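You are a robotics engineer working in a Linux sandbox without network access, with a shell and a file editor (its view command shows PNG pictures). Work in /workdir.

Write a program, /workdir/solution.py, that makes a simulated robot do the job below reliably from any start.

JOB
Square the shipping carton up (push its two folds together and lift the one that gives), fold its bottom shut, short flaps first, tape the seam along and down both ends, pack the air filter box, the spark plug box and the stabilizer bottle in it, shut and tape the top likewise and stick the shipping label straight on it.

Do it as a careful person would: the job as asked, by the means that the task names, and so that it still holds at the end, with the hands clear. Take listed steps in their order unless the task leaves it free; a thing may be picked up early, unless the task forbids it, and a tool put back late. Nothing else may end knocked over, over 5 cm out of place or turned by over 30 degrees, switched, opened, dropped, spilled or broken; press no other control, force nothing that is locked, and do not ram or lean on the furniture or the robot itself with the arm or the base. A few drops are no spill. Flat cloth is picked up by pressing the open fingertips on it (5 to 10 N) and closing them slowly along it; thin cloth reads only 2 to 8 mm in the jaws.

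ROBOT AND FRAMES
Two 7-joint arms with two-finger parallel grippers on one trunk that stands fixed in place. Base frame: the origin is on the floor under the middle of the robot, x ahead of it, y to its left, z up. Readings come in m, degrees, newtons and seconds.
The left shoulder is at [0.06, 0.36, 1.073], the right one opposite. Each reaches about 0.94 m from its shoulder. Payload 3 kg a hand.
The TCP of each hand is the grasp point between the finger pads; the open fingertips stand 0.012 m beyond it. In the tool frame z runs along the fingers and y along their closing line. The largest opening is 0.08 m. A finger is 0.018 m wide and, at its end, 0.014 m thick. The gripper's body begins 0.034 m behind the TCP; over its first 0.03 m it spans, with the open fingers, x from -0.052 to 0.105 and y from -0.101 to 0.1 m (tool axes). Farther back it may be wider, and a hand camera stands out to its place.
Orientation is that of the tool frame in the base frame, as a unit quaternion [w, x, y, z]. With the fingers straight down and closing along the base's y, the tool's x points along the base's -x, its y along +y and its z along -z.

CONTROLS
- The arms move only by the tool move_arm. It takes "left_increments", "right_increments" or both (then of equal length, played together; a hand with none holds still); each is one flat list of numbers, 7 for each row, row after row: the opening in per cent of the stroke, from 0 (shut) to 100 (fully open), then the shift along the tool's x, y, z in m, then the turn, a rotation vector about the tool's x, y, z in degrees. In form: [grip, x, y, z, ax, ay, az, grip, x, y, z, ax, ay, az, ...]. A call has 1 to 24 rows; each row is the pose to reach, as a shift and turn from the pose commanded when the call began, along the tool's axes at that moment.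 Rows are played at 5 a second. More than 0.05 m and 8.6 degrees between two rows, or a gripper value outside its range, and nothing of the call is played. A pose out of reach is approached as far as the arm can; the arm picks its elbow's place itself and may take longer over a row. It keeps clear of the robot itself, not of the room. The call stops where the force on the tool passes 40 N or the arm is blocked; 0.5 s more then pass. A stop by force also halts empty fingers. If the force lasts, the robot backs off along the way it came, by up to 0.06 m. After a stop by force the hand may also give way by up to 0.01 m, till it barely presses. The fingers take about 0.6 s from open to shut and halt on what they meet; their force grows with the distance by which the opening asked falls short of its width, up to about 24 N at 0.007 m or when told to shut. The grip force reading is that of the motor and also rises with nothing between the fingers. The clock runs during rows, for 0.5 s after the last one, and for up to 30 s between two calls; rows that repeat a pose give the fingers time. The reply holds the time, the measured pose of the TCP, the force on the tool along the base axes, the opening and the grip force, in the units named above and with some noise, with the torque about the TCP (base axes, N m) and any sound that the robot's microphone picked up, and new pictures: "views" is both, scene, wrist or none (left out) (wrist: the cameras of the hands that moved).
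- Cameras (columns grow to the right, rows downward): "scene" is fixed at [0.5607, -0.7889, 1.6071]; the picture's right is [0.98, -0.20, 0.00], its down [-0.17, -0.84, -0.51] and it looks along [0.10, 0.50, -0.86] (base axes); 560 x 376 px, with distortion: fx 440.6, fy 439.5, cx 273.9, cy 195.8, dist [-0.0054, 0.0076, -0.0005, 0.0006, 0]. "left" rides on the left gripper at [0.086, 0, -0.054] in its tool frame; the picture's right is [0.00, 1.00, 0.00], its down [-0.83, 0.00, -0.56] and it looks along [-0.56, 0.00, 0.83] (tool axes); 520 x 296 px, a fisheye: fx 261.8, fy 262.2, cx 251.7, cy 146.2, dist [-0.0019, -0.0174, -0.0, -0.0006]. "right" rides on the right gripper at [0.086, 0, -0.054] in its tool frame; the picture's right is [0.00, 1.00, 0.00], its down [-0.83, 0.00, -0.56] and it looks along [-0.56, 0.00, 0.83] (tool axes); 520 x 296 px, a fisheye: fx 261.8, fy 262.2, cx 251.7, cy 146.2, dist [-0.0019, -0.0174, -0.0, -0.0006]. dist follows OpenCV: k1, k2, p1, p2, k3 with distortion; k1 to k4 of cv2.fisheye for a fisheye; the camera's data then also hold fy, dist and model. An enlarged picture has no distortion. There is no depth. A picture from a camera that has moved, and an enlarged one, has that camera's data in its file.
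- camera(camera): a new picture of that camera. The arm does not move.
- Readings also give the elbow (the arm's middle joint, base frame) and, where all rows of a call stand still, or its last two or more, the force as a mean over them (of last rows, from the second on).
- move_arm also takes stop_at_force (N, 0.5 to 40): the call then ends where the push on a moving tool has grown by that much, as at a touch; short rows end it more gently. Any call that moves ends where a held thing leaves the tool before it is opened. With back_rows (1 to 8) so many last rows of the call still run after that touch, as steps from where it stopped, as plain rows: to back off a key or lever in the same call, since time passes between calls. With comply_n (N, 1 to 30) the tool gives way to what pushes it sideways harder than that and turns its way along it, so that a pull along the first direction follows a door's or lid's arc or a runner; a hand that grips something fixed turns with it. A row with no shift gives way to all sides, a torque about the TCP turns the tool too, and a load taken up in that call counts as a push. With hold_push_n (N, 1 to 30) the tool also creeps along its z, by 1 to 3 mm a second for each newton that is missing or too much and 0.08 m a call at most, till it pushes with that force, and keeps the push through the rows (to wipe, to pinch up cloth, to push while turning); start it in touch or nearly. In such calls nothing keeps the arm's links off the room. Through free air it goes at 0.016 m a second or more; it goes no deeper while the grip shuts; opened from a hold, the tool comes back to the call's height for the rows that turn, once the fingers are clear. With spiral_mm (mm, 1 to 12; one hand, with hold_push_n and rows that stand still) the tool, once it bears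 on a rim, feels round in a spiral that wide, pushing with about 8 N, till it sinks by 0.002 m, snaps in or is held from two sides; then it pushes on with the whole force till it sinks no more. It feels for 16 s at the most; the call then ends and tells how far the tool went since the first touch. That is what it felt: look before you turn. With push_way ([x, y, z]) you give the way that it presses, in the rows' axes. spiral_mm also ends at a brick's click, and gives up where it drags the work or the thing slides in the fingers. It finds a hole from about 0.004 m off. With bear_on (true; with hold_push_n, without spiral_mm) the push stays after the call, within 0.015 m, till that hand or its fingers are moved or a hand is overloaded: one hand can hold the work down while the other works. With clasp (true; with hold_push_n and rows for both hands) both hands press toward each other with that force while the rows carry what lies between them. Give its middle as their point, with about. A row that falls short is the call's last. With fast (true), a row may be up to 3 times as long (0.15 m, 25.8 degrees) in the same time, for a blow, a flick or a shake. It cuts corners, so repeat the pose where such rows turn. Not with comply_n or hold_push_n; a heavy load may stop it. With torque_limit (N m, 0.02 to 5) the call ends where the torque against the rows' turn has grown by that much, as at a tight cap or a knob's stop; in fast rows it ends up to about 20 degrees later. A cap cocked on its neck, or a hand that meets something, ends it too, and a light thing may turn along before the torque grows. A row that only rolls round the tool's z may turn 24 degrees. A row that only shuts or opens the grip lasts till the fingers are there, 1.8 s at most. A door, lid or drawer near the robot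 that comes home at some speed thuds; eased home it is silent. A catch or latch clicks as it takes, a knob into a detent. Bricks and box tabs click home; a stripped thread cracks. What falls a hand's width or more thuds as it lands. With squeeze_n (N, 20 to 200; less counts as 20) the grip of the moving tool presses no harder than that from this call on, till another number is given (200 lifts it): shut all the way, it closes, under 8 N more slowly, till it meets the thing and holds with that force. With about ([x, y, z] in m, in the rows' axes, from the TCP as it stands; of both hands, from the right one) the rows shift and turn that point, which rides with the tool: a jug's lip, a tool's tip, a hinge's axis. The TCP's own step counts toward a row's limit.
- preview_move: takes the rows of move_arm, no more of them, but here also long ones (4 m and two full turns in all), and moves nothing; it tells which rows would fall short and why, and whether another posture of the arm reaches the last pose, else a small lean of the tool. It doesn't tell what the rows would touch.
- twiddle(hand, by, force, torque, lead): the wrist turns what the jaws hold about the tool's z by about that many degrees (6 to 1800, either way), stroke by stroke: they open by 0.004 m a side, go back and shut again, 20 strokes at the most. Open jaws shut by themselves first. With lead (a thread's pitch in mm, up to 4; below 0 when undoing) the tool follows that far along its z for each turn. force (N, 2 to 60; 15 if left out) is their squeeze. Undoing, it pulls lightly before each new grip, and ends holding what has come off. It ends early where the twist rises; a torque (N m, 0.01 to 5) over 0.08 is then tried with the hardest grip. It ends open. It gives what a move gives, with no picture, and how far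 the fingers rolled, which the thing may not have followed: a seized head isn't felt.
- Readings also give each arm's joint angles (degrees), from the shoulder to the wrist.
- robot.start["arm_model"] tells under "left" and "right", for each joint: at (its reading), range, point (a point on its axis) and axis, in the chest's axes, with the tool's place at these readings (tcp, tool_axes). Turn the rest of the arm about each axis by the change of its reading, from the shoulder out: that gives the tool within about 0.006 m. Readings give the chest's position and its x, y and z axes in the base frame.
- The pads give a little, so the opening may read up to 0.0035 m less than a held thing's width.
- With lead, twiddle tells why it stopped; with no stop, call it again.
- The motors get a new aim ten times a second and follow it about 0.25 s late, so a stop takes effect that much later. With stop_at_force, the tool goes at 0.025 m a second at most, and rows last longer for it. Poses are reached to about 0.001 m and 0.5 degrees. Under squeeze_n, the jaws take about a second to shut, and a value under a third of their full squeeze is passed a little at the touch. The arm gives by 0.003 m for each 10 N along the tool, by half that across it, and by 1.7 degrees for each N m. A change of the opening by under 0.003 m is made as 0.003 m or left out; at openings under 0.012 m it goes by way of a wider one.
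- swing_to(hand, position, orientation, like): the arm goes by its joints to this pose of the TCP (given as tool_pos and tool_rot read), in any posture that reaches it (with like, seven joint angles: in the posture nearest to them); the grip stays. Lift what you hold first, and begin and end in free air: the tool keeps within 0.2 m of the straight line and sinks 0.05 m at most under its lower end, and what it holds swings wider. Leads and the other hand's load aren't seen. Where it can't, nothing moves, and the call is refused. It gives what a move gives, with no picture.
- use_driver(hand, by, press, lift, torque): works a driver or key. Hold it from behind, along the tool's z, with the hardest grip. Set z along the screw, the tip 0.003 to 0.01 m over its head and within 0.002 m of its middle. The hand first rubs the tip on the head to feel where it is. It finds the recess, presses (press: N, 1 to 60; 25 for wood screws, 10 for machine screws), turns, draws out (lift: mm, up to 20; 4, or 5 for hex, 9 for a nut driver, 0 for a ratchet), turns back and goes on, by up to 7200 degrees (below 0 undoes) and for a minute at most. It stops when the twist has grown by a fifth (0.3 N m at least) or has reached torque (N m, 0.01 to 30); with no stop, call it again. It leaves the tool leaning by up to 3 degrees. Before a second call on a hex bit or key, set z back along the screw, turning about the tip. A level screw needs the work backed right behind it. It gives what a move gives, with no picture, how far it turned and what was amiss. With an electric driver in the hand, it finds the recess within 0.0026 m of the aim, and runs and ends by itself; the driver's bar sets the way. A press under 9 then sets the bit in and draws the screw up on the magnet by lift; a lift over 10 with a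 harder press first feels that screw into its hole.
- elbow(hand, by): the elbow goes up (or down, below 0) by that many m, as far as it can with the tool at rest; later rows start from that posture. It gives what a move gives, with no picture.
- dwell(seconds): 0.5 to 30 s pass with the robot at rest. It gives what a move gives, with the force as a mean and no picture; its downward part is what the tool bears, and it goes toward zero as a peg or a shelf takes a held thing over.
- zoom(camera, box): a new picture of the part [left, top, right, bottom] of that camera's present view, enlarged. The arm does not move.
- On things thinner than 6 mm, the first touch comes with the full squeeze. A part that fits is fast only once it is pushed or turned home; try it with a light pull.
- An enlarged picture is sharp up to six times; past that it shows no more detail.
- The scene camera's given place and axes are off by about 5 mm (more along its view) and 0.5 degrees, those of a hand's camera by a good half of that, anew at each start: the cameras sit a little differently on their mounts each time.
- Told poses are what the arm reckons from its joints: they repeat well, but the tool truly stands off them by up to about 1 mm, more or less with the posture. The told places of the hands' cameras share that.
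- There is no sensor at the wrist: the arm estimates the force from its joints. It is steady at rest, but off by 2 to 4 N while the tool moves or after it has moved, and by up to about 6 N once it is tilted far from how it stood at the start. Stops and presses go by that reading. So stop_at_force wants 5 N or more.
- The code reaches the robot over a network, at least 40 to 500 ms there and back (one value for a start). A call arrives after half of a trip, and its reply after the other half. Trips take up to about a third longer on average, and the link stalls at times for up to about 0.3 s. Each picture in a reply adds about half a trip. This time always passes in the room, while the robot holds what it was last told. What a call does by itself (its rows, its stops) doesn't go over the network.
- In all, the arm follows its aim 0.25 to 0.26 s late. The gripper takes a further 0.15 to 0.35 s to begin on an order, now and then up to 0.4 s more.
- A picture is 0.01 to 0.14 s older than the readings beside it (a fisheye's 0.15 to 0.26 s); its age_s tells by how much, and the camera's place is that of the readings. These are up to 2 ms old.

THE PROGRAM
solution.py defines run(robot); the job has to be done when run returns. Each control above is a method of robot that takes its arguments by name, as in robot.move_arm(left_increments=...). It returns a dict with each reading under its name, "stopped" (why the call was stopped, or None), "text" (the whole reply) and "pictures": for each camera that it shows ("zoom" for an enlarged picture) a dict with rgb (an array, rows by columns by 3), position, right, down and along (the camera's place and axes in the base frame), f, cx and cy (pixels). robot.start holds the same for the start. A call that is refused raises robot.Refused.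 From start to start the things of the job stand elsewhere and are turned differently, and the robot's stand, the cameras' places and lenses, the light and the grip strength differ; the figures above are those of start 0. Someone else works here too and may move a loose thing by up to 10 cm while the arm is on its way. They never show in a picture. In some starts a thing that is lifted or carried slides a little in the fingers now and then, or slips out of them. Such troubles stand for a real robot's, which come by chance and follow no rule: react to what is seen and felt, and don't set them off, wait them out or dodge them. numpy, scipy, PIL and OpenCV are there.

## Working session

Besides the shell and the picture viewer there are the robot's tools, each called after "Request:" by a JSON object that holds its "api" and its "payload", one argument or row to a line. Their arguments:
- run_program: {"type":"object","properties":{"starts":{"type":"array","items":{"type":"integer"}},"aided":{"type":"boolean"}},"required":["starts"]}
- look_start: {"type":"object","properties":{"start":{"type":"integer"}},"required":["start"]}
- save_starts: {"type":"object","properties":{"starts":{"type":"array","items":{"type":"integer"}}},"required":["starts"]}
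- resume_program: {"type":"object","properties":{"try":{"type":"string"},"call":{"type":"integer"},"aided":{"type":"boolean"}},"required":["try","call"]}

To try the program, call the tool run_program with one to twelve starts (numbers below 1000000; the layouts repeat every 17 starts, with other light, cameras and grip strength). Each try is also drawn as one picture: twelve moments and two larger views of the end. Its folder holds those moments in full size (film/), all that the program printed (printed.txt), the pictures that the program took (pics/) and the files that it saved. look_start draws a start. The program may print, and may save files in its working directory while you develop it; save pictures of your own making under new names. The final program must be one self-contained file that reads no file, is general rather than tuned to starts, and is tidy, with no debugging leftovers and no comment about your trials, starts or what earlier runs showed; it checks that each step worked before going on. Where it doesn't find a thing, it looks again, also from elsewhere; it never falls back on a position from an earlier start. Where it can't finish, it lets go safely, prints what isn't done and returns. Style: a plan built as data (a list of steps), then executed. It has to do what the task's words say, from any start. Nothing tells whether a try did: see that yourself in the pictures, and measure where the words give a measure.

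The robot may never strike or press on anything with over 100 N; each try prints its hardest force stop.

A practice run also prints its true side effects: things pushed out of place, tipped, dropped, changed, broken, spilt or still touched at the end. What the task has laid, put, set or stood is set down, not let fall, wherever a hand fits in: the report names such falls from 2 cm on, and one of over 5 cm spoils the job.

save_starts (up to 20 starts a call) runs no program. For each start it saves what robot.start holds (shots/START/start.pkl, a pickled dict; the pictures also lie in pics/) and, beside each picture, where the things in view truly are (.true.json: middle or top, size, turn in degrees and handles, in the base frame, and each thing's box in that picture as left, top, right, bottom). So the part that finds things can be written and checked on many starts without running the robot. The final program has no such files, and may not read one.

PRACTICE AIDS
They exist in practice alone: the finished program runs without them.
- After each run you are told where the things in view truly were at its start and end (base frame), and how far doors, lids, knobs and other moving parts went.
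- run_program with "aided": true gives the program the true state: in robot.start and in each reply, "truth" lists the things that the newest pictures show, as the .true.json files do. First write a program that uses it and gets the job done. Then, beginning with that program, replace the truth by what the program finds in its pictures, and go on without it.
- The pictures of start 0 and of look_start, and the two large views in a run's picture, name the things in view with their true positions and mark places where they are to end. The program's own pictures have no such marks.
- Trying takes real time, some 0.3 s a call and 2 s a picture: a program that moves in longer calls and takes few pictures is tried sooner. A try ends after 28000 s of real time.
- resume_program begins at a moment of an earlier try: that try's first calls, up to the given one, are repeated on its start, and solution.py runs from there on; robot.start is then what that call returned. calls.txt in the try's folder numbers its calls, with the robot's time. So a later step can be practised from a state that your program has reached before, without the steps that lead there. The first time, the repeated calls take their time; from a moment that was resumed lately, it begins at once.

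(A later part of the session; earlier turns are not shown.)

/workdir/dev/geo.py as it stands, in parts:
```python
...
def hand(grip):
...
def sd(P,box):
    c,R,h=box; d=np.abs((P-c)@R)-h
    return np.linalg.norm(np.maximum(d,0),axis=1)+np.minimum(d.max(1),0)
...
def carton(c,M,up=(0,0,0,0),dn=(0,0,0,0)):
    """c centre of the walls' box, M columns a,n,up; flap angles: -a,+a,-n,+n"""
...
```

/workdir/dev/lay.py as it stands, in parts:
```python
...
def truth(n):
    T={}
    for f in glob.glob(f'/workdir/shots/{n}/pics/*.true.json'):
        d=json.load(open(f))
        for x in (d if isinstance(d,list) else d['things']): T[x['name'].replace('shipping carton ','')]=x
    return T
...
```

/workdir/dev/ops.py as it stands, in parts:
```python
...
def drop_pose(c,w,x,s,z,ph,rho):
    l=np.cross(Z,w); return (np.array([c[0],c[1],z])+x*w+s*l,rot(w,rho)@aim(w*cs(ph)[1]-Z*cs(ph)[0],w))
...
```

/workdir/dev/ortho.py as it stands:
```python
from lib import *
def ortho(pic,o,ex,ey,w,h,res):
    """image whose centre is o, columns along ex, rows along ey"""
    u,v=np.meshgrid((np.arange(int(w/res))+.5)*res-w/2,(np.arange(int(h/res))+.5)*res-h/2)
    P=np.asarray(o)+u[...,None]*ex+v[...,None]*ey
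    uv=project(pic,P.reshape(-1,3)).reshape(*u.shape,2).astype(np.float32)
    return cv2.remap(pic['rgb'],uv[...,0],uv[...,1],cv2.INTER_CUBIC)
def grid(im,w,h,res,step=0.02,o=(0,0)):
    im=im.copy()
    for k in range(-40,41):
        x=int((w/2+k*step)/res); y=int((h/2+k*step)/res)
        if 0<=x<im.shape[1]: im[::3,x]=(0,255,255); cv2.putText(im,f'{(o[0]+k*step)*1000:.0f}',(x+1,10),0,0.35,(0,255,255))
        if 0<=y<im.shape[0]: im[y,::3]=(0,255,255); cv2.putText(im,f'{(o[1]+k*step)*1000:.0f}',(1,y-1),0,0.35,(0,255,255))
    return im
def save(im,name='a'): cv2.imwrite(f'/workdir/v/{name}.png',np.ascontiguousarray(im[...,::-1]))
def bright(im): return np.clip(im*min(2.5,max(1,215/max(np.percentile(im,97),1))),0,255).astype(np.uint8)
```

```bash
cd /workdir; cat dev/kin.py dev/geo.py dev/scan.py dev/mont.py dev/lay.py; cat solution.py
```

```text
from lib import *
import pickle
def _rm(a,t):
    x,y,z=a; K=np.array([[0,-z,y],[z,0,-x],[-y,x,0]]); return np.eye(3)+np.sin(t)*K+(1-np.cos(t))*K@K
class Kin:
    def __init__(s,start,h):
        m=start['arm_model'][h]; s.h=h; s.q0=np.array(m['at']); s.lim=np.array(m['range']); o=np.array(start['chest position'])
        s.P=np.array(m['point'])+o; s.A=np.array([unit(a) for a in m['axis']]); s.t=np.array(m['tcp'])+o; s.R=np.array(m['tool_axes']).T
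    def fk(s,q):
        R=np.eye(3); t=np.zeros(3); P=[];A=[]
        for p,a,d in zip(s.P,s.A,np.radians(q-s.q0)):
            P.append(R@p+t); A.append(R@a); M=_rm(a,d); t=R@(p-M@p)+t; R=R@M
        return R@s.t+t,R@s.R,np.array(P),np.array(A)
    def ik(s,p,R,q,n=60,w=0.15):
        q=np.array(q,float); mid=s.lim.mean(1); half=(s.lim[:,1]-s.lim[:,0])/2
        for i in range(n):
            t,M,P,A=s.fk(q); e=np.r_[p-t,0.3*Rot.from_matrix(R@M.T).as_rotvec()]
            if np.linalg.norm(e)<2e-4 and i>3: break
            J=np.vstack([np.cross(A,t-P).T,0.3*A.T]); u=(q-mid)/half
            W=np.diag(1/(1+ (np.abs(u)>0.8)*((np.abs(u)-0.8)*25)**2))
            Ji=W@J.T@np.linalg.inv(J@W@J.T+1e-4*np.eye(6)); d=Ji@e+(np.eye(7)-Ji@J)@(-w*u**7)
            d*=min(1,0.25/(np.abs(d).max()+1e-9)); q=np.clip(q+np.degrees(d),s.lim[:,0]+1,s.lim[:,1]-1)
        t,M,_,_=s.fk(q); return q,np.linalg.norm(p-t),ang(R,M)
    def track(s,poses,q):
        out=[]; p0,R0,_,_=s.fk(np.array(q,float))
        for p,R in poses:
            p=np.array(p,float); n=int(max(np.linalg.norm(p-p0)/0.04,ang(R,R0)/10))+1; rv=Rot.from_matrix(R0.T@R).as_rotvec(); worst=0
            for k in range(1,n+1):
                q,ep,er=s.ik(p0+(p-p0)*k/n,R0@Rot.from_rotvec(rv*k/n).as_matrix(),q,20); worst=max(worst,ep+er*0.003)
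            out.append((q.copy(),ep,er,worst)); p0,R0=p,R
        return out
    def margin(s,q): return np.minimum(q-s.lim[:,0],s.lim[:,1]-q).min()
def kins(n=16):
    st=pickle.load(open(f'/workdir/shots/{n}/start.pkl','rb')); return Kin(st,'left'),Kin(st,'right')
from lib import *
def _hull(c0,c1,n=0.008):
    """sample the surface of a frustum between two rectangles (x0,x1,y0,y1,z)"""
    P=[]; nz=max(2,int(abs(c1[4]-c0[4])/n)+2)
    for k,s in enumerate(np.linspace(0,1,nz)):
        x0,x1,y0,y1,z=np.array(c0)*(1-s)+np.array(c1)*s
        xs=np.linspace(x0,x1,max(2,int((x1-x0)/n)+2)); ys=np.linspace(y0,y1,max(2,int((y1-y0)/n)+2))
        for i,x in enumerate(xs):
            for j,y in enumerate(ys):
                if k in(0,nz-1) or i in(0,len(xs)-1) or j in(0,len(ys)-1): P.append((x,y,z))
    return np.array(P)
_c={}
def hand(grip):
    if grip in _c: return _c[grip]
    g=grip*0.0004; parts={}
    f=np.vstack([_hull((-.009,.009,g,g+.014,.0123),(-.009,.009,g,g+.014,-.006),0.003)])
    k=np.vstack([_hull((-.009,.009,g+.008,g+.014,-.006),(-.0105,.0105,g+.012,g+.026,-.024),0.004),_hull((-.0105,.0105,g+.012,g+.026,-.024),(-.0105,.0105,g+.012,g+.026,-.034),0.004)])
    parts['tip']=np.vstack([f,f*[1,-1,1]]); parts['finger']=np.vstack([k,k*[1,-1,1]])
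    parts['body']=np.vstack([_hull((-.016,.016,-.096,.096,-.034),(-.021,.021,-.102,.102,-.05),0.005),_hull((-.021,.021,-.102,.102,-.05),(-.027,.027,-.1,.1,-.11)),_hull((-.03,.03,-.1,.1,-.11),(-.03,.03,-.1,.1,-.15))])
    parts['box']=_hull((-.052,-.028,-.04,.04,-.042),(-.052,-.028,-.04,.04,-.085))
    cube=_hull((-.013,.013,-.013,.013,.013),(-.013,.013,-.013,.013,-.013),0.005)@rot(Y,-34).T+[.093,0,-.065]
    parts['cam']=np.vstack([cube,np.linspace([.03,0,-.092],[.09,0,-.066],10)])
    t=np.linspace(0,2*np.pi,24,endpoint=False)
    parts['wrist']=np.array([(.047*np.cos(a),.047*np.sin(a),z) for a in t for z in np.arange(-.11,-.26,-.01)])
    _c[grip]=parts; return parts
def sd(P,box):
    c,R,h=box; d=np.abs((P-c)@R)-h
    return np.linalg.norm(np.maximum(d,0),axis=1)+np.minimum(d.max(1),0)
def clear(pose,boxes,table=0.74):
    p,R,g=pose; out={}
    for k,P in hand(g).items():
        W=P@R.T+p; best=((W[:,2]-table).min(),'table')
        for n,b in boxes.items(): best=min(best,(sd(W,b).min(),n))
        out[k]=best
    return out
def fmt(c): return ' '.join(f'{k}:{v[0]*1000:.0f}({v[1]})' for k,v in c.items())
def carton(c,M,up=(0,0,0,0),dn=(0,0,0,0)):
    """c centre of the walls' box, M columns a,n,up; flap angles: -a,+a,-n,+n"""
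    a,n,u=M.T; t=0.0033; B={}
    for s in(-1,1):
        B[f'wa{s}']=(c+s*(0.11+t/2)*a,M,np.array([t/2,0.075,0.0445])); B[f'wn{s}']=(c+s*(0.075+t/2)*n,M,np.array([0.11,t/2,0.0505]))
    for e,A,tag in((1,up,'U'),(-1,dn,'D')):
        if A is None: continue
        for i,(o,w,hd,hw,hz,L) in enumerate([(-a,n,.11,.072,.0445,.078),(a,n,.11,.072,.0445,.078),(-n,a,.075,.107,.0505,.076),(n,a,.075,.107,.0505,.076)]):
            th=np.radians(A[i]); d=e*u*np.cos(th)-o*np.sin(th); m=o*np.cos(th)+e*u*np.sin(th)
            B[f'{tag}{i}']=(c+hd*o+e*hz*u+d*L/2+m*t/2,np.column_stack([d,m,w]),np.array([L/2,t/2,hw]))
    return B
import sys; sys.path.insert(0,'/workdir/dev')
from ops import *
from kin import *
KL,KR=kins(14); rng=np.random.default_rng(0)
def best(K,W,n=14):
    out=[]
    for i in range(n):
        q=K.q0 if i==0 else K.lim.mean(1)+rng.uniform(-.35,.35,7)*(K.lim[:,1]-K.lim[:,0])
        q,ep,er=K.ik(W[0][0],W[0][1],q,80)
        if ep>0.002 or er>1: continue
        tr=K.track([(w[0],w[1]) for w in W],q)
        out.append((round(max(t[1]+t[2]*.003 for t in tr)*300),-min(K.margin(t[0]) for t in tr),i,tr))
    if not out: return 'none'
    e,m,i,tr=min(out,key=lambda o:o[:3]); return f"{e/.3:4.0f}/{-m:3.0f} {tr[0][0].round()} {tr[-1][0].round()}"
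if __name__=='__main__':
 for top in(0.85,):
  for cx,cy in((0.70,-0.22),(0.66,-0.28)):
   for yaw in(15,0,-15,-30):
    for gam in(0,20):
     for be0 in(-10,10):
      a=rot(Z,yaw)@X; t=-a; c=np.array([cx,cy,top]); gr=gun_grasp(gam)
      W=[gun_pose(c+t*s+Z*h,t,be,gr) for s,h,be in[(-.14,-.04,be0),(-.126,.012,be0),(0,.012,-20),(.126,.012,-55),(.126,-.045,-60),(.126,-.045,-40)]]
      print(top,cx,cy,yaw,gam,be0,best(KR,W,10))
import sys,glob,cv2,numpy as np
# mont.py run pattern [cols] [width] [from] [to]
run=glob.glob(f'/workdir/runs/{sys.argv[1]}*')[0]; pat=sys.argv[2] if len(sys.argv)>2 else ''
cols=int(sys.argv[3]) if len(sys.argv)>3 else 3; w=int(sys.argv[4]) if len(sys.argv)>4 else 560
fs=sorted(f for p in pat.split(',') for f in glob.glob(f'{run}/pics/*{p}*.png')) if pat!='film' else sorted(glob.glob(f'{run}/film/*.png'))
fs=fs[int(sys.argv[5]) if len(sys.argv)>5 else 0:int(sys.argv[6]) if len(sys.argv)>6 else None]
h=w*376//560; ims=[]
for f in fs:
    im=cv2.imread(f); k=min(w/im.shape[1],h/im.shape[0]); im=cv2.resize(im,None,fx=k,fy=k,interpolation=cv2.INTER_AREA if k<1 else cv2.INTER_CUBIC)[:h,:w]
    g=np.percentile(im,97); im=np.clip(im*min(2.0,max(1,215/max(g,1))),0,255).astype(np.uint8)
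    o=np.zeros((h,w,3),np.uint8); o[:im.shape[0],:im.shape[1]]=im; cv2.putText(o,f.split('/')[-1][:-4],(3,14),0,0.45,(0,255,255),1); ims.append(o)
while len(ims)%cols: ims.append(np.zeros((h,w,3),np.uint8))
cv2.imwrite('/workdir/v/a.png',np.vstack([np.hstack(ims[i:i+cols]) for i in range(0,len(ims),cols)])); print(len(fs))
import sys,json,glob,pickle; sys.path.insert(0,'/workdir/dev')
from ortho import *
def truth(n):
    T={}
    for f in glob.glob(f'/workdir/shots/{n}/pics/*.true.json'):
        d=json.load(open(f))
        for x in (d if isinstance(d,list) else d['things']): T[x['name'].replace('shipping carton ','')]=x
    return T
if __name__=='__main__':
  ims=[]
  for n in range(17):
    T=truth(n); p=loadpic(f'/workdir/shots/{n}/pics/000_scene'); res=0.0028; o=np.array([0.8,-0.2,0.745])
    im=bright(ortho(p,o,-Y,-X,1.12,0.72,res)).copy()
    px=lambda P:(int((0.56-(P[1]-o[1]))/res),int((0.36-(P[0]-o[0]))/res))
    s=f'{n:2d}'
    for k,col in(('air filter box',(0,128,255)),('spark plug box',(255,255,0)),('stabilizer bottle',(0,255,0)),('label feeder',(255,0,255)),('red tape gun',(255,0,0)),('shipping label',(255,255,255)),('shipping carton',(0,255,255))):
        if k not in T: s+=f' | {k[:3]} --'; continue
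        t=T[k]; c=np.array(t['centre']); a=rot(Z,t['yaw'])@X; m=np.cross(Z,a); sz=t['size']
        if k=='shipping carton': c=c+0.075*a; sz=[0.37,0.253]
        cv2.polylines(im,[np.array([px(c+a*i*sz[0]/2+m*j*sz[1]/2) for i,j in((1,1),(1,-1),(-1,-1),(-1,1))])],True,col,1)
        s+=f" | {k.split()[-1][:3] if 'ship' in k or 'gun' in k else k[:3]} {c[0]*1000:.0f},{c[1]*1000:.0f},{t['yaw']:.0f}"
    for x in(0.6,0.8): im[px((x,0))[1],::4]=255
    for y in(0,-0.4): im[::4,px((0,y))[0]]=255
    cv2.putText(im,str(n),(3,18),0,0.7,(255,255,0),2); ims.append(im); print(s)
  ims+= [ims[0]*0]*3
  save(np.vstack([np.hstack(ims[i:i+4]) for i in range(0,20,4)]))
import sys,time; sys.path.insert(0,'/workdir/dev')
from ops import *
def run(robot):
    b=Bot(robot); b.grip={'left':100,'right':70}
    c0=np.array([0.661,-0.250,0.7922]); c=np.array([0.67,-0.26,0.7922])
    b.move(right=(np.array([0.6,-0.25,1.02]),None))
    do_turn(b,c0,-90,c,0,-1,0); b.move(right=(b.cmd['right'][0]+0.05*Z-0.05*Y,None))
    do_spread(b,c,0.075,0.0505,-88)
    def up(p,R,g=None,z=1.0): return (np.array([p[0],p[1],z]),R,g)
    def pick(h,p,R,g):
        b.move(**{h:[up(*b.cmd[h],z=0.98),up(p,R,g,0.95),(p+0.05*Z,R,g)]},hold=1,views='wrist')
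        b.move(**{h:(p,R,g)},step=0.015,hold=1); b.move(**{h:(p,R,0)},hold=4); b.brief(h,'gripped'); print(b.q(h))
        b.move(**{h:[(p+0.03*Z,R,0),up(p,R,0,0.96)]},step=0.03)
    def pack(p,R,g):
        b.move(right=[up(p,R,0,0.98),(p+0.03*Z,R,0)],hold=1,views='wrist'); b.brief('right','over'); print(b.q('right'))
        b.move(right=(p-0.012*Z,R,0),step=0.005,stop_at_force=5,views='both'); b.brief('right','down'); print(b.cmd['right'][0]-p)
        p=b.cmd['right'][0]
        b.move(right=(p,R,g),hold=6,views='wrist'); b.move(right=up(p,R,g,0.98),step=0.02,views='both')
        b.rep('packed'); print([(k,v['centre'],v['yaw'],v['tilt']) for k,v in b.fresh.items() if k[:3] in('air','spa','sta')])
    b.move(left=[(b.cmd['left'][0]+[0,0.1,0.05],None,100),(np.array([0.55,0.4,1.0]),DOWN)])
    b.move(right=[(np.array([0.62,-0.2,1.03]),aim(-Z,-X+Y))])
    pick('right',*box_grasp([0.626,0.103,0.772],55,0.0,-18),95)
    pack(*drop_pose(c,Y,0.003,-0.038,0.797,18,-22),82)
    pick('right',*box_grasp([0.751,0.049,0.766],20,0.0,-18),70)
    pack(*drop_pose(c,Y,0.003,0.04,0.797,18,20),50)
    b.move(right=(np.array([0.55,-0.35,1.05]),aim(-Z,Y),100))
    R=aim(-Z*cs(20)[0]+X*cs(20)[1],-X); pick('left',np.array([0.834,0.151,0.812]),R,80)
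    b.move(left=[(np.array([0.62,0.12,0.95]),R,0),(np.array([0.62,0.12,0.83]),R,0)]); b.move(left=(np.array([0.62,0.12,0.8115]),R,0),step=0.008,hold=1); b.move(left=(None,None,80),hold=4)
    b.move(left=[(np.array([0.62,0.12,0.95]),R,80),(np.array([0.55,0.45,1.0]),DOWN)],views='both')
    pick('right',np.array([0.62,0.12,0.818]),aim(-Z*cs(15)[0]+Y*cs(15)[1],Y),70)
    pack(*drop_pose(c,Y,0.0,0.003,0.824,15,0),60)
    def W(ths): return {h:[push(c,o,0.075,0.0505,t,0.058,np.interp(t,[-60,15],[75,45])) for t in ths] for h,o in(('left',Y),('right',-Y))}
    w=W([-62]); b.move(right=(b.cmd['right'][0]+[0,-0.15,0.03],None))
    b.move(left=[sh(w['left'][0],0.05*Y+0.1*Z),sh(w['left'][0],0.04*Y),w['left'][0]],right=[sh(w['right'][0],-0.05*Y+0.1*Z),sh(w['right'][0],-0.04*Y),w['right'][0]],hold=1,views='both'); b.rep('under'); print(b.q('left'),b.q('right'))
    b.move(**W(np.linspace(-55,14,8)),step=0.01,hold=3,views='wrist'); b.rep('raised')
    b.move(left=sh(W([14])['left'][0],0.08*Y+0.06*Z),right=sh(W([14])['right'][0],-0.08*Y+0.06*Z),step=0.02,hold=2,views='wrist'); b.rep('free')
```

```bash
cd /workdir; cat runs/054_start14/printed.txt; cat runs/054_start14/calls.txt | tail -60 | cut -c1-260; ls runs/054_start14 runs/054_start14/pics | head -80
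```

```text
turned t=382.9 | l [0.5508 0.3998 1.0496] e0/0 F[ 0.6 -0.3  0.9] g80.0 | r [ 0.6699 -0.3359  0.9654] e1/0 F[0.  0.4 0.8] g32.4
    bbf=90 btf=-0 bw=90 ftf=1 lbf=90 ltf=-42 lw=90 rbf=90 rtf=-43 rw=90 [0.67, -0.183, 0.792] 0.0 90 bw [0.67, -0.336, 0.792]
spread t=399.1 | l [ 0.67   -0.1392  0.9862] e0/0 F[0.6 1.6 0. ] g48.0 | r [ 0.6703 -0.3807  0.987 ] e1/0 F[0.4 1.  1.1] g48.4
    bbf=90 btf=-47 bw=90 fbf=90 ftf=-47 lbf=90 ltf=-42 lw=90 rbf=90 rtf=-43 rw=90 [0.67, -0.183, 0.792] 0.0 90 bw [0.67, -0.336, 0.792]
  resync right [-0.0002 -0.0184  0.1285] 4.6 clock: 411.2
  resync right [-0.0013 -0.0111  0.1194] 3.5 clock: 413.6
  resync right [-0.0012 -0.0095  0.1054] 3.0 clock: 415.1
gripped e [0. 0. 0.] [0. 0. 0.] F [0.4 0.  0.6] T [ 0.1  -0.14  0.29] g 0.0 
[ 91.2  72.4 -74.1  93.4  88.7  64.2 118.9]
  resync right [-0.0008 -0.0089 -0.0885] 3.0 clock: 415.9
over e [ 0.2  0.  -1.3] [ 0.4 -0.3 -0.2] F [-0.1  0.4  1.8] T [ 0.1  -0.09  0.29] g 0.0 
[ 69.4  72.9 -72.1 111.9 111.   65.   36.1]
down e [ 0.3  0.1 -0.9] [ 0.4 -0.3 -0.2] F [-0.5  1.   1. ] T [-0.1   0.07  0.2 ] g 0.0 
[ 0.     0.    -0.012]
packed t=427.2 | l [0.5502 0.4    1.0003] e0/0 F[-0.3 -0.9  0.9] g80.0 | r [ 0.7071 -0.2572  0.9789] e1/1 F[0.4 0.4 0. ] g65.3
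    bbf=90 btf=-47 bw=90 fbf=90 ftf=-47 ltf=-42 lw=90 rbf=90 rtf=-43 rw=90 [0.67, -0.183, 0.792] 0.0 90 bw [0.67, -0.336, 0.792]
[('air filter box', [0.626, 0.103, 0.756], 55.0, 0), ('spark plug box', [0.751, 0.049, 0.753], 20.0, 0), ('stabilizer bottle', [0.834, 0.151, 0.779], 73.0, 0)]
  resync right [-0.0165 -0.1083  0.1423] 25.8 clock: 429.4
  resync right [-0.0159 -0.1084  0.1914] 25.9 clock: 430.2
  resync right [-0.0158 -0.1084  0.1904] 25.9 clock: 431.7
gripped e [0. 0. 0.] [0. 0. 0.] F [0.  1.3 1.3] T [-0.08  0.09  0.17] g 0.0 
[ 80.7  74.7 -84.   93.8  90.   65.4 118.7]
  resync right [-0.0166 -0.1075 -0.0025] 25.9 clock: 432.5
over e [ 0.2  0.4 -1.1] [0.1 0.  0. ] F [ 0.8 -0.5  1.5] T [ 0.07 -0.11  0.33] g 0.0 
[ 59.5  69.2 -71.6 100.2  75.8  95.7  58.7]
down e [ 0.  -0.1 -0.2] [-0.1  0.2 -0. ] F [ 1.6 -0.1  4.7] T [-0.11  0.03  0.2 ] g 0.0 
[ 0.     0.    -0.012]
packed t=442.9 | l [0.5502 0.4001 1.0002] e0/0 F[ 1.6 -0.3  0.2] g80.0 | r [ 0.63   -0.2566  0.9795] e1/0 F[ 0.8  0.4 -0.9] g40.0
    bbf=90 btf=-47 bw=90 fbf=90 ftf=-47 lbf=90 ltf=-43 lw=90 rbf=90 rtf=-43 rw=90 [0.664, -0.18, 0.792] 2.0 90 bw [0.669, -0.333, 0.792]
[('air filter box', [0.626, 0.103, 0.756], 55.0, 0), ('spark plug box', [0.751, 0.049, 0.753], 20.0, 0)]
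gripped e [ 0.1 -0.9  4.4] [-0.1 -0.1  0.1] F [-1.6  0.1  5.7] T [-0.05 -0.25  0.03] g 25.0 
[ -6.5  62.9  31.7  71.8 -51.3  38.5  42.6]
gripped e [0.1 0.4 0.8] [ 0.2  0.1 -0.2] F [ 0.4 -0.1  3.6] T [-0.01 -0.02  0.17] g 39.4 
[ 84.8  80.1 -72.7  82.3  93.2  73.6  91.6]
over e [-0.2 -0.1 -0.6] [ 0.1  0.  -0.2] F [0.3 0.3 0. ] T [-0.05 -0.13  0.26] g 39.4 
[ 68.   70.4 -77.3 108.2  86.9  81.6  51.8]
down e [ 0.9  0.2 -0.2] [ 0.   0.1 -0.3] F [0.6 0.6 1.1] T [-0.16  0.07  0.19] g 39.4 
[ 0.     0.    -0.012]
packed t=482.4 | l [0.5498 0.4503 0.9991] e1/0 F[ 0.5  0.4 -0.2] g63.6 | r [ 0.667  -0.2601  0.98  ] e0/0 F[0.8 0.7 1. ] g47.5
    bbf=90 btf=-47 bw=90 fbf=90 ftf=-47 ltf=-43 lw=90 rbf=90 rtf=-43 rw=90 [0.664, -0.18, 0.792] 2.0 90 bw [0.669, -0.333, 0.792]
[('air filter box', [0.626, 0.103, 0.756], 56.0, 0), ('spark plug box', [0.751, 0.049, 0.753], 20.0, 0), ('stabilizer bottle', [0.668, -0.26, 0.783], 73.0, 0)]
under t=488.3 | l [ 0.6697 -0.1181  0.8591] e2/0 F[-0.8  2.5  0.6] g47.5 | r [ 0.6706 -0.4013  0.8606] e1/0 F[0.9 0.5 1.7] g47.5
    bbf=90 btf=-47 bw=90 fbf=90 ftf=-47 lbf=90 ltf=-43 lw=90 rbf=90 rtf=-43 rw=90 [0.664, -0.18, 0.792] 2.0 90 bw [0.669, -0.333, 0.792]
[-11.4  72.8  58.   87.2  48.3  27.2  53.5] [ 15.8  63.8 -51.6  90.8  97.7 120.8  32.7]
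raised t=492.6 | l [ 0.6753 -0.1675  0.9003] e14/1 F[-0.8 29.4 -1.6] g47.7 | r [ 0.6707 -0.3535  0.9039] e14/1 F[  0.2 -26.7   1.8] g47.4
    bbf=90 btf=-35 bw=90 fbf=90 ftf=-33 lbf=90 ltf=-42 lw=90 rbf=90 rtf=-43 rw=90 [0.697, -0.185, 0.847] -1.0 89 bw [0.695, -0.339, 0.851]
free t=494.6 | l [ 0.6694 -0.1003  0.9612] e1/0 F[0.2 2.6 0.4] g47.5 | r [ 0.6705 -0.4193  0.9614] e1/0 F[0.7 0.9 2. ] g47.5
    bbf=90 btf=-37 bw=90 fbf=90 ftf=-36 ltf=-42 lw=90 rtf=-43 rw=90 [0.686, -0.174, 0.792] 0.0 90 bw [0.686, -0.327, 0.792]
157 350.2 s move_arm
158 352.3 s move_arm
159 354.6 s move_arm
160 356.6 s move_arm
161 358.4 s move_arm
162 360.6 s move_arm
163 362.6 s move_arm
164 364.7 s move_arm
165 366.6 s move_arm
166 368.7 s move_arm
167 369.6 s move_arm
168 372.6 s move_arm
169 375.8 s move_arm
170 380.9 s move_arm
171 382.9 s move_arm
172 383.9 s move_arm
173 387.9 s move_arm
174 389.5 s move_arm
175 392.6 s move_arm
176 395.8 s move_arm
177 399.1 s move_arm
178 402.8 s move_arm
179 406.9 s move_arm
180 411.2 s move_arm
181 413.6 s move_arm
182 415.1 s move_arm
183 415.9 s move_arm
184 419.5 s move_arm
185 422.0 s move_arm
186 424.6 s move_arm
187 427.2 s move_arm
188 429.4 s move_arm
189 430.2 s move_arm
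190 431.7 s move_arm
191 432.5 s move_arm
192 435.4 s move_arm
193 437.8 s move_arm
194 440.3 s move_arm
195 442.9 s move_arm
196 444.3 s move_arm
197 447.9 s move_arm
198 449.4 s move_arm
199 451.8 s move_arm
200 453.5 s move_arm
201 456.1 s move_arm
202 457.4 s move_arm
203 459.5 s move_arm
204 462.5 s move_arm
205 466.7 s move_arm
206 468.3 s move_arm
207 470.3 s move_arm
208 471.8 s move_arm
209 475.4 s move_arm
210 477.8 s move_arm
211 480.0 s move_arm
212 482.4 s move_arm
213 483.9 s move_arm
214 488.3 s move_arm
215 492.6 s move_arm
216 494.6 s move_arm
runs/054_start14:
calls.txt
film
film.png
pics
printed.txt
solution.py

runs/054_start14/pics:
231_right.json
231_right.png
237_left.json
237_left.png
237_right.json
237_right.png
241_right.json
241_right.png
245_right.json
245_right.png
246_right.json
246_right.png
246_scene.json
246_scene.png
247_right.json
247_right.png
248_right.json
248_right.png
248_scene.json
248_scene.png
249_right.json
249_right.png
253_right.json
253_right.png
254_right.json
254_right.png
254_scene.json
254_scene.png
255_right.json
255_right.png
256_right.json
256_right.png
256_scene.json
256_scene.png
258_left.json
258_left.png
265_left.json
265_left.png
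265_scene.json
265_scene.png
266_right.json
266_right.png
270_right.json
270_right.png
271_right.json
271_right.png
271_scene.json
271_scene.png
272_right.json
272_right.png
273_right.json
273_right.png
273_scene.json
273_scene.png
275_left.json
275_left.png
275_right.json
275_right.png
275_scene.json
275_scene.png
276_left.json
276_left.png
276_right.json
276_right.png
277_left.json
277_left.png
277_right.json
277_right.png
```

```bash
cd /workdir; python3 dev/mont.py 054 265_,266_,270_ 2 560; cp v/a.png v/b.png; ls runs/018*/pics; python3 dev/mont.py 018 png 3 420 2>/dev/null; python3 dev/mont.py 018 _ 3 420
```

```text
4
000_left.json
000_left.png
000_right.json
000_right.png
000_scene.json
000_scene.png
002_right.json
002_right.png
005_right.json
005_right.png
006_zoom.json
006_zoom.png
009_right.json
009_right.png
010_zoom.json
010_zoom.png
012_right.json
012_right.png
013_zoom.json
013_zoom.png
015_right.json
015_right.png
016_zoom.json
016_zoom.png
020_right.json
020_right.png
021_zoom.json
021_zoom.png
14
```

View /workdir/v/b.png

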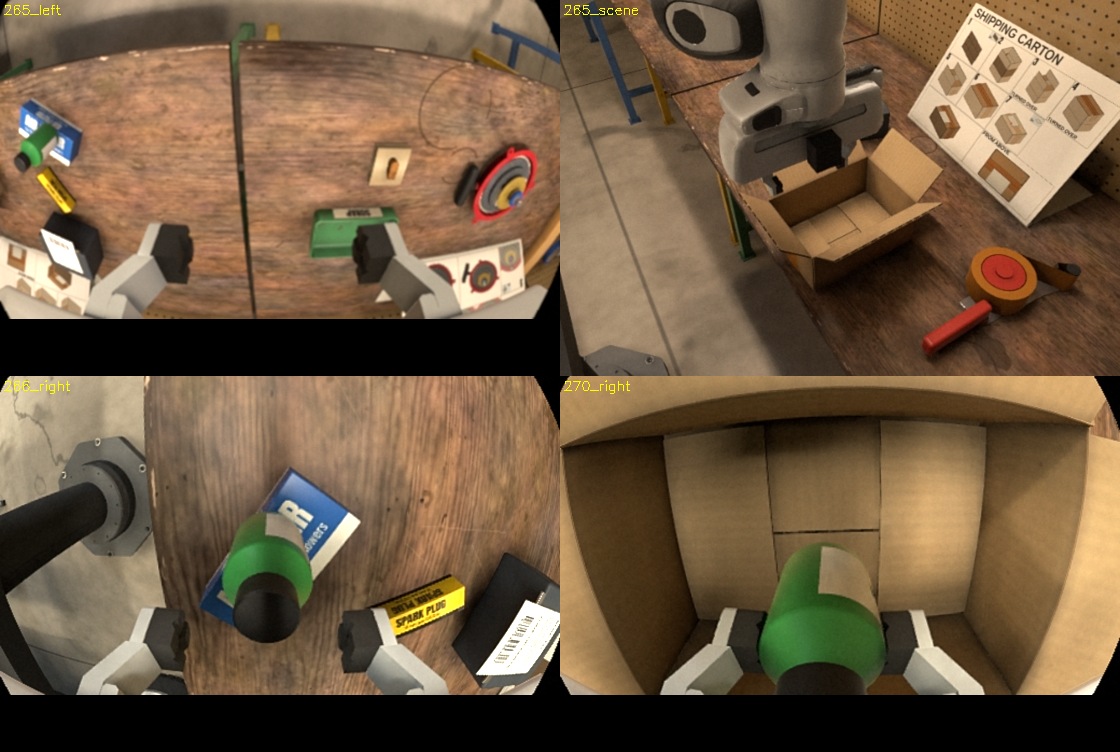

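View /workdir/v/a.png

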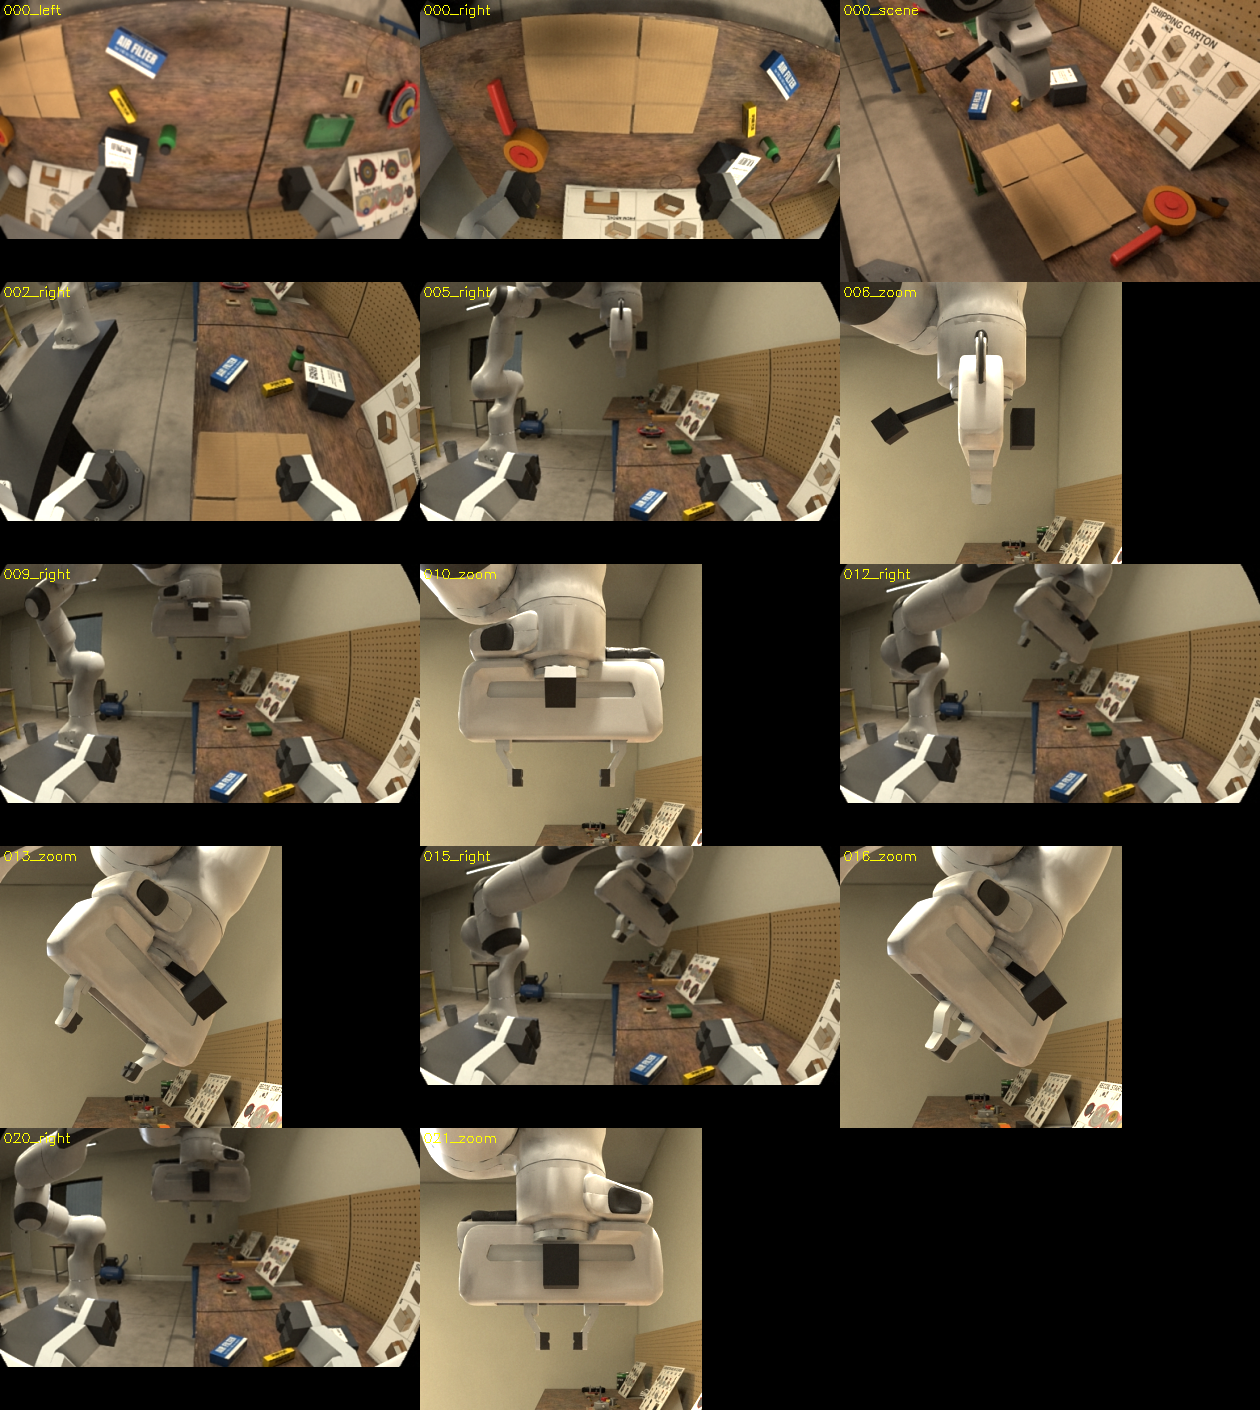

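```bash
cd /workdir
sed -i 's/_hull((-.03,.03,-.1,.1,-.11),(-.03,.03,-.1,.1,-.15))/_hull((-.03,.03,-.1,.1,-.11),(-.02,.02,-.1,.1,-.127))/' dev/geo.py
cat > /tmp/s1.py <<'E'
import sys; sys.path.insert(0,'/workdir/dev')
from ops import *; import geo, itertools
c=np.array([0,0,0.7922]); M=np.eye(3)
for sh_ang in (0,-20,-43):
  B=geo.carton(c,M,up=(sh_ang,sh_ang,-45,-45),dn=None)
  def cl(p,R,g):
    P=np.vstack(list(geo.hand(g).values()))[::3]@R.T+p
    return min(geo.sd(P,b).min() for b in B.values())
  print('short',sh_ang)
  for s,g in((0.0,60),(0.015,60),(0.025,82),(0.035,82)):
    for z in(0.785,0.795,0.805,0.815):
      best=max((cl(*drop_pose(c,Y,x,s,z,ph,rho),g),x,ph,rho) for x in(-.005,0.003,0.01) for ph in(8,14,20) for rho in range(0,40,5))
      print(s,z,np.round(best,4))
E
python3 /tmp/s1.py
```

```text
short 0
0.0 0.785 [ 0.0069  0.01   20.      0.    ]
0.0 0.795 [ 0.008  0.01  20.     0.   ]
0.0 0.805 [ 0.008  0.01  20.     0.   ]
0.0 0.815 [ 0.008  0.01  20.     0.   ]
0.015 0.785 [ 0.0032  0.01   20.     10.    ]
0.015 0.795 [ 0.0036  0.003  14.     10.    ]
0.015 0.805 [ 0.0038 -0.005   8.     10.    ]
0.015 0.815 [ 0.0038  0.01    8.     10.    ]
0.025 0.785 [ 0.0007  0.01   20.     20.    ]
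0.025 0.795 [ 0.0007  0.01   20.     20.    ]
0.025 0.805 [ 0.0007  0.01   20.     20.    ]
0.025 0.815 [ 0.0007  0.01   20.     20.    ]
0.035 0.785 [-0.0002  0.003  20.     25.    ]
0.035 0.795 [ 0.0006  0.003  14.     25.    ]
0.035 0.805 [ 0.0016 -0.005   8.     25.    ]
0.035 0.815 [ 0.0016  0.003   8.     25.    ]
short -20
0.0 0.785 [ 0.0069  0.01   20.      0.    ]
0.0 0.795 [ 0.008  0.01  20.     0.   ]
0.0 0.805 [ 0.0115  0.003  14.      0.    ]
0.0 0.815 [ 0.015  0.01  14.     0.   ]
0.015 0.785 [ 0.004  0.01  20.    10.   ]
0.015 0.795 [ 0.0073  0.01   20.     15.    ]
0.015 0.805 [ 0.0112  0.003  14.     15.    ]
0.015 0.815 [ 0.0138  0.01   14.     10.    ]
0.025 0.785 [ 0.0015  0.01   20.     20.    ]
0.025 0.795 [ 0.0071  0.01   20.     20.    ]
0.025 0.805 [ 0.0099  0.01   20.     20.    ]
0.025 0.815 [ 0.0144  0.01   20.     20.    ]
0.035 0.785 [ 0.0001  0.003  20.     25.    ]
0.035 0.795 [ 0.0063  0.01   20.     25.    ]
0.035 0.805 [ 0.0076  0.003  14.     25.    ]
0.035 0.815 [ 0.0132  0.01   20.     25.    ]
short -43
0.0 0.785 [ 0.0069  0.01   20.      0.    ]
0.0 0.795 [ 0.008  0.01  20.     0.   ]
0.0 0.805 [ 0.0119  0.003  14.      0.    ]
0.0 0.815 [ 0.0164  0.01   14.      0.    ]
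0.015 0.785 [ 0.004  0.01  20.    10.   ]
0.015 0.795 [ 0.0073  0.01   20.     15.    ]
0.015 0.805 [ 0.013  0.003 14.    10.   ]
0.015 0.815 [ 0.0164  0.01   20.     10.    ]
0.025 0.785 [ 0.0015  0.01   20.     20.    ]
0.025 0.795 [ 0.0071  0.01   20.     20.    ]
0.025 0.805 [ 0.0123  0.01   20.     15.    ]
0.025 0.815 [ 0.015  0.01  20.    15.   ]
0.035 0.785 [ 0.001  0.01  20.    20.   ]
0.035 0.795 [ 0.0071  0.01   20.     20.    ]
0.035 0.805 [ 0.0099  0.01   20.     20.    ]
0.035 0.815 [ 0.0146  0.003  14.     15.    ]
```

```bash
cd /workdir; python3 dev/lay.py; python3 - <<'E'
import sys; sys.path.insert(0,'/workdir/dev')
from lay import *
T=truth(14)
for k,v in T.items(): print(k,{a:b for a,b in v.items() if a not in('name','box')})
E
```

```text
 0 | air 607,-70,-45 | spa 814,-211,-126 | sta 684,96,-14 | lab 751,-86,-94 | red -- | lab 725,-84,-94 | car 651,-391,-74
 1 | air 647,80,89 | spa 762,9,80 | sta 728,122,100 | lab 892,67,-92 | red -- | lab 866,68,-92 | car 710,-296,-74
 2 | air 671,218,-23 | spa 742,-15,-103 | sta 620,-55,-74 | lab 865,70,-73 | red -- | lab 840,63,-73 | car 745,-296,-87
 3 | air 668,95,-101 | spa 765,59,130 | sta 778,201,17 | lab -- | red -- | lab 900,75,-90 | car 760,-255,-90
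 4 | air 696,-135,172 | spa 712,63,16 | sta 631,-30,-91 | lab -- | red -- | lab 829,-72,-114 | car 730,-430,-77
 5 | air 601,70,82 | spa 604,-158,-117 | sta 753,154,19 | lab 772,21,-66 | red -- | lab 748,11,-66 | car 754,-329,-94
 6 | air 638,186,140 | spa 739,68,-42 | sta 746,226,20 | lab -- | red -- | lab 850,75,-90 | car 738,-259,-98
 7 | air 677,-52,-168 | spa 717,-132,-174 | sta 655,86,89 | lab 902,-14,-94 | red -- | lab 876,-12,-94 | car 751,-389,-94
 8 | air 781,136,147 | spa 687,17,-120 | sta 896,199,-169 | lab -- | red -- | lab 902,42,-87 | car 691,-250,-83
 9 | air 688,-75,94 | spa 920,-175,-134 | sta 676,45,-7 | lab -- | red -- | lab 790,17,-82 | car 716,-388,-73
10 | air 805,106,30 | spa 739,-17,-20 | sta 670,96,-91 | lab -- | red -- | lab 850,-25,-90 | car 710,-355,-90
11 | air 619,-6,-98 | spa 728,9,105 | sta 730,100,-145 | lab 875,121,-62 | red -- | lab 852,109,-62 | car 765,-347,-90
12 | air 631,18,40 | spa 736,9,86 | sta 810,176,-146 | lab 856,41,-90 | red -- | lab 830,41,-90 | car 652,-295,-93
13 | air 641,86,139 | spa 743,155,82 | sta 605,204,166 | lab -- | red -- | lab 903,78,-116 | shi --
14 | air 626,103,55 | spa 751,49,20 | sta 834,151,73 | lab -- | red -- | lab 865,33,-108 | car 661,-268,-93
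15 | air 661,-83,178 | spa 756,88,1 | sta 617,-5,87 | lab 817,-78,-84 | red -- | lab 792,-81,-84 | car 687,-350,-83
16 | air 631,77,-9 | spa 626,-32,-31 | sta 760,157,-172 | lab 876,25,-90 | red -- | lab 850,25,-90 | car 710,-305,-90
shipping carton {'centre': [0.665, -0.193, 0.742], 'size': [0.22, 0.101, 0.004], 'yaw': -93.0, 'tilt': 0, 'foot_top_z': [0.74, 0.743]}
air filter box {'centre': [0.626, 0.103, 0.756], 'size': [0.115, 0.054, 0.032], 'yaw': 55.0, 'tilt': 0, 'foot_top_z': [0.74, 0.772]}
inside {'top': [0.62, -0.191, 0.818], 'size': [0.208, 0.138], 'yaw': -93.0}
spark plug box {'centre': [0.751, 0.049, 0.753], 'size': [0.09, 0.026, 0.026], 'yaw': 20.0, 'tilt': 0, 'foot_top_z': [0.74, 0.766]}
stabilizer bottle {'centre': [0.834, 0.151, 0.779], 'size': [0.042, 0.042, 0.079], 'yaw': 73.0, 'tilt': 0, 'foot_top_z': [0.74, 0.819]}
shipping label {'centre': [0.865, 0.033, 0.815], 'size': [0.076, 0.114, 0.0], 'yaw': -108.0, 'tilt': 0, 'foot_top_z': [0.814, 0.816]}
back bottom flap {'centre': [0.568, -0.338, 0.751], 'handles': [[0.537, -0.373, 0.751]], 'moves': 'turns', 'axis': [-0.05, -1.0, 0.0], 'pivot': [0.607, -0.34, 0.751], 'now': 0.0, 'shut_open': [90.0, 0.0]}
front bottom flap {'centre': [0.576, -0.189, 0.742], 'handles': [[0.548, -0.152, 0.742]], 'moves': 'turns', 'axis': [0.05, 1.0, 0.0], 'pivot': [0.614, -0.191, 0.742], 'now': 0.0, 'shut_open': [90.0, 0.0]}
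left bottom flap {'centre': [0.581, -0.154, 0.748], 'handles': [[0.551, -0.176, 0.749]], 'moves': 'turns', 'axis': [-0.05, -1.0, 0.03], 'pivot': [0.62, -0.156, 0.748], 'now': 0.0, 'shut_open': [90.0, 0.0]}
back wall {'centre': [0.657, -0.343, 0.751], 'moves': 'turns', 'axis': [-1.0, 0.05, 0.0], 'pivot': [0.652, -0.453, 0.749], 'now': 178.0, 'shut_open': [90.0, 0.0]}
right bottom flap {'centre': [0.571, -0.374, 0.744], 'handles': [[0.542, -0.348, 0.744]], 'moves': 'turns', 'axis': [0.05, 1.0, -0.03], 'pivot': [0.609, -0.376, 0.744], 'now': -0.0, 'shut_open': [90.0, 0.0]}
left wall {'centre': [0.666, -0.158, 0.748], 'moves': 'turns', 'axis': [-1.0, 0.05, 0.0], 'pivot': [0.663, -0.233, 0.749], 'now': 2.0, 'shut_open': [90.0, 0.0]}
right wall {'centre': [0.655, -0.378, 0.744], 'moves': 'turns', 'axis': [-1.0, 0.05, 0.0], 'pivot': [0.659, -0.303, 0.743], 'now': 2.0, 'shut_open': [90.0, 0.0]}
back top flap {'centre': [0.746, -0.347, 0.751], 'handles': [[0.776, -0.349, 0.751]], 'moves': 'turns', 'axis': [0.05, 1.0, 0.0], 'pivot': [0.708, -0.345, 0.751], 'now': 0.0, 'shut_open': [90.0, 0.0]}
front top flap {'centre': [0.753, -0.198, 0.742], 'handles': [[0.783, -0.199, 0.742]], 'moves': 'turns', 'axis': [-0.05, -1.0, 0.0], 'pivot': [0.715, -0.196, 0.742], 'now': 0.0, 'shut_open': [90.0, 0.0]}
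left top flap {'centre': [0.751, -0.162, 0.748], 'handles': [[0.781, -0.164, 0.748]], 'moves': 'turns', 'axis': [0.05, 1.0, -0.03], 'pivot': [0.713, -0.16, 0.748], 'now': 0.0, 'shut_open': [90.0, 0.0]}
```

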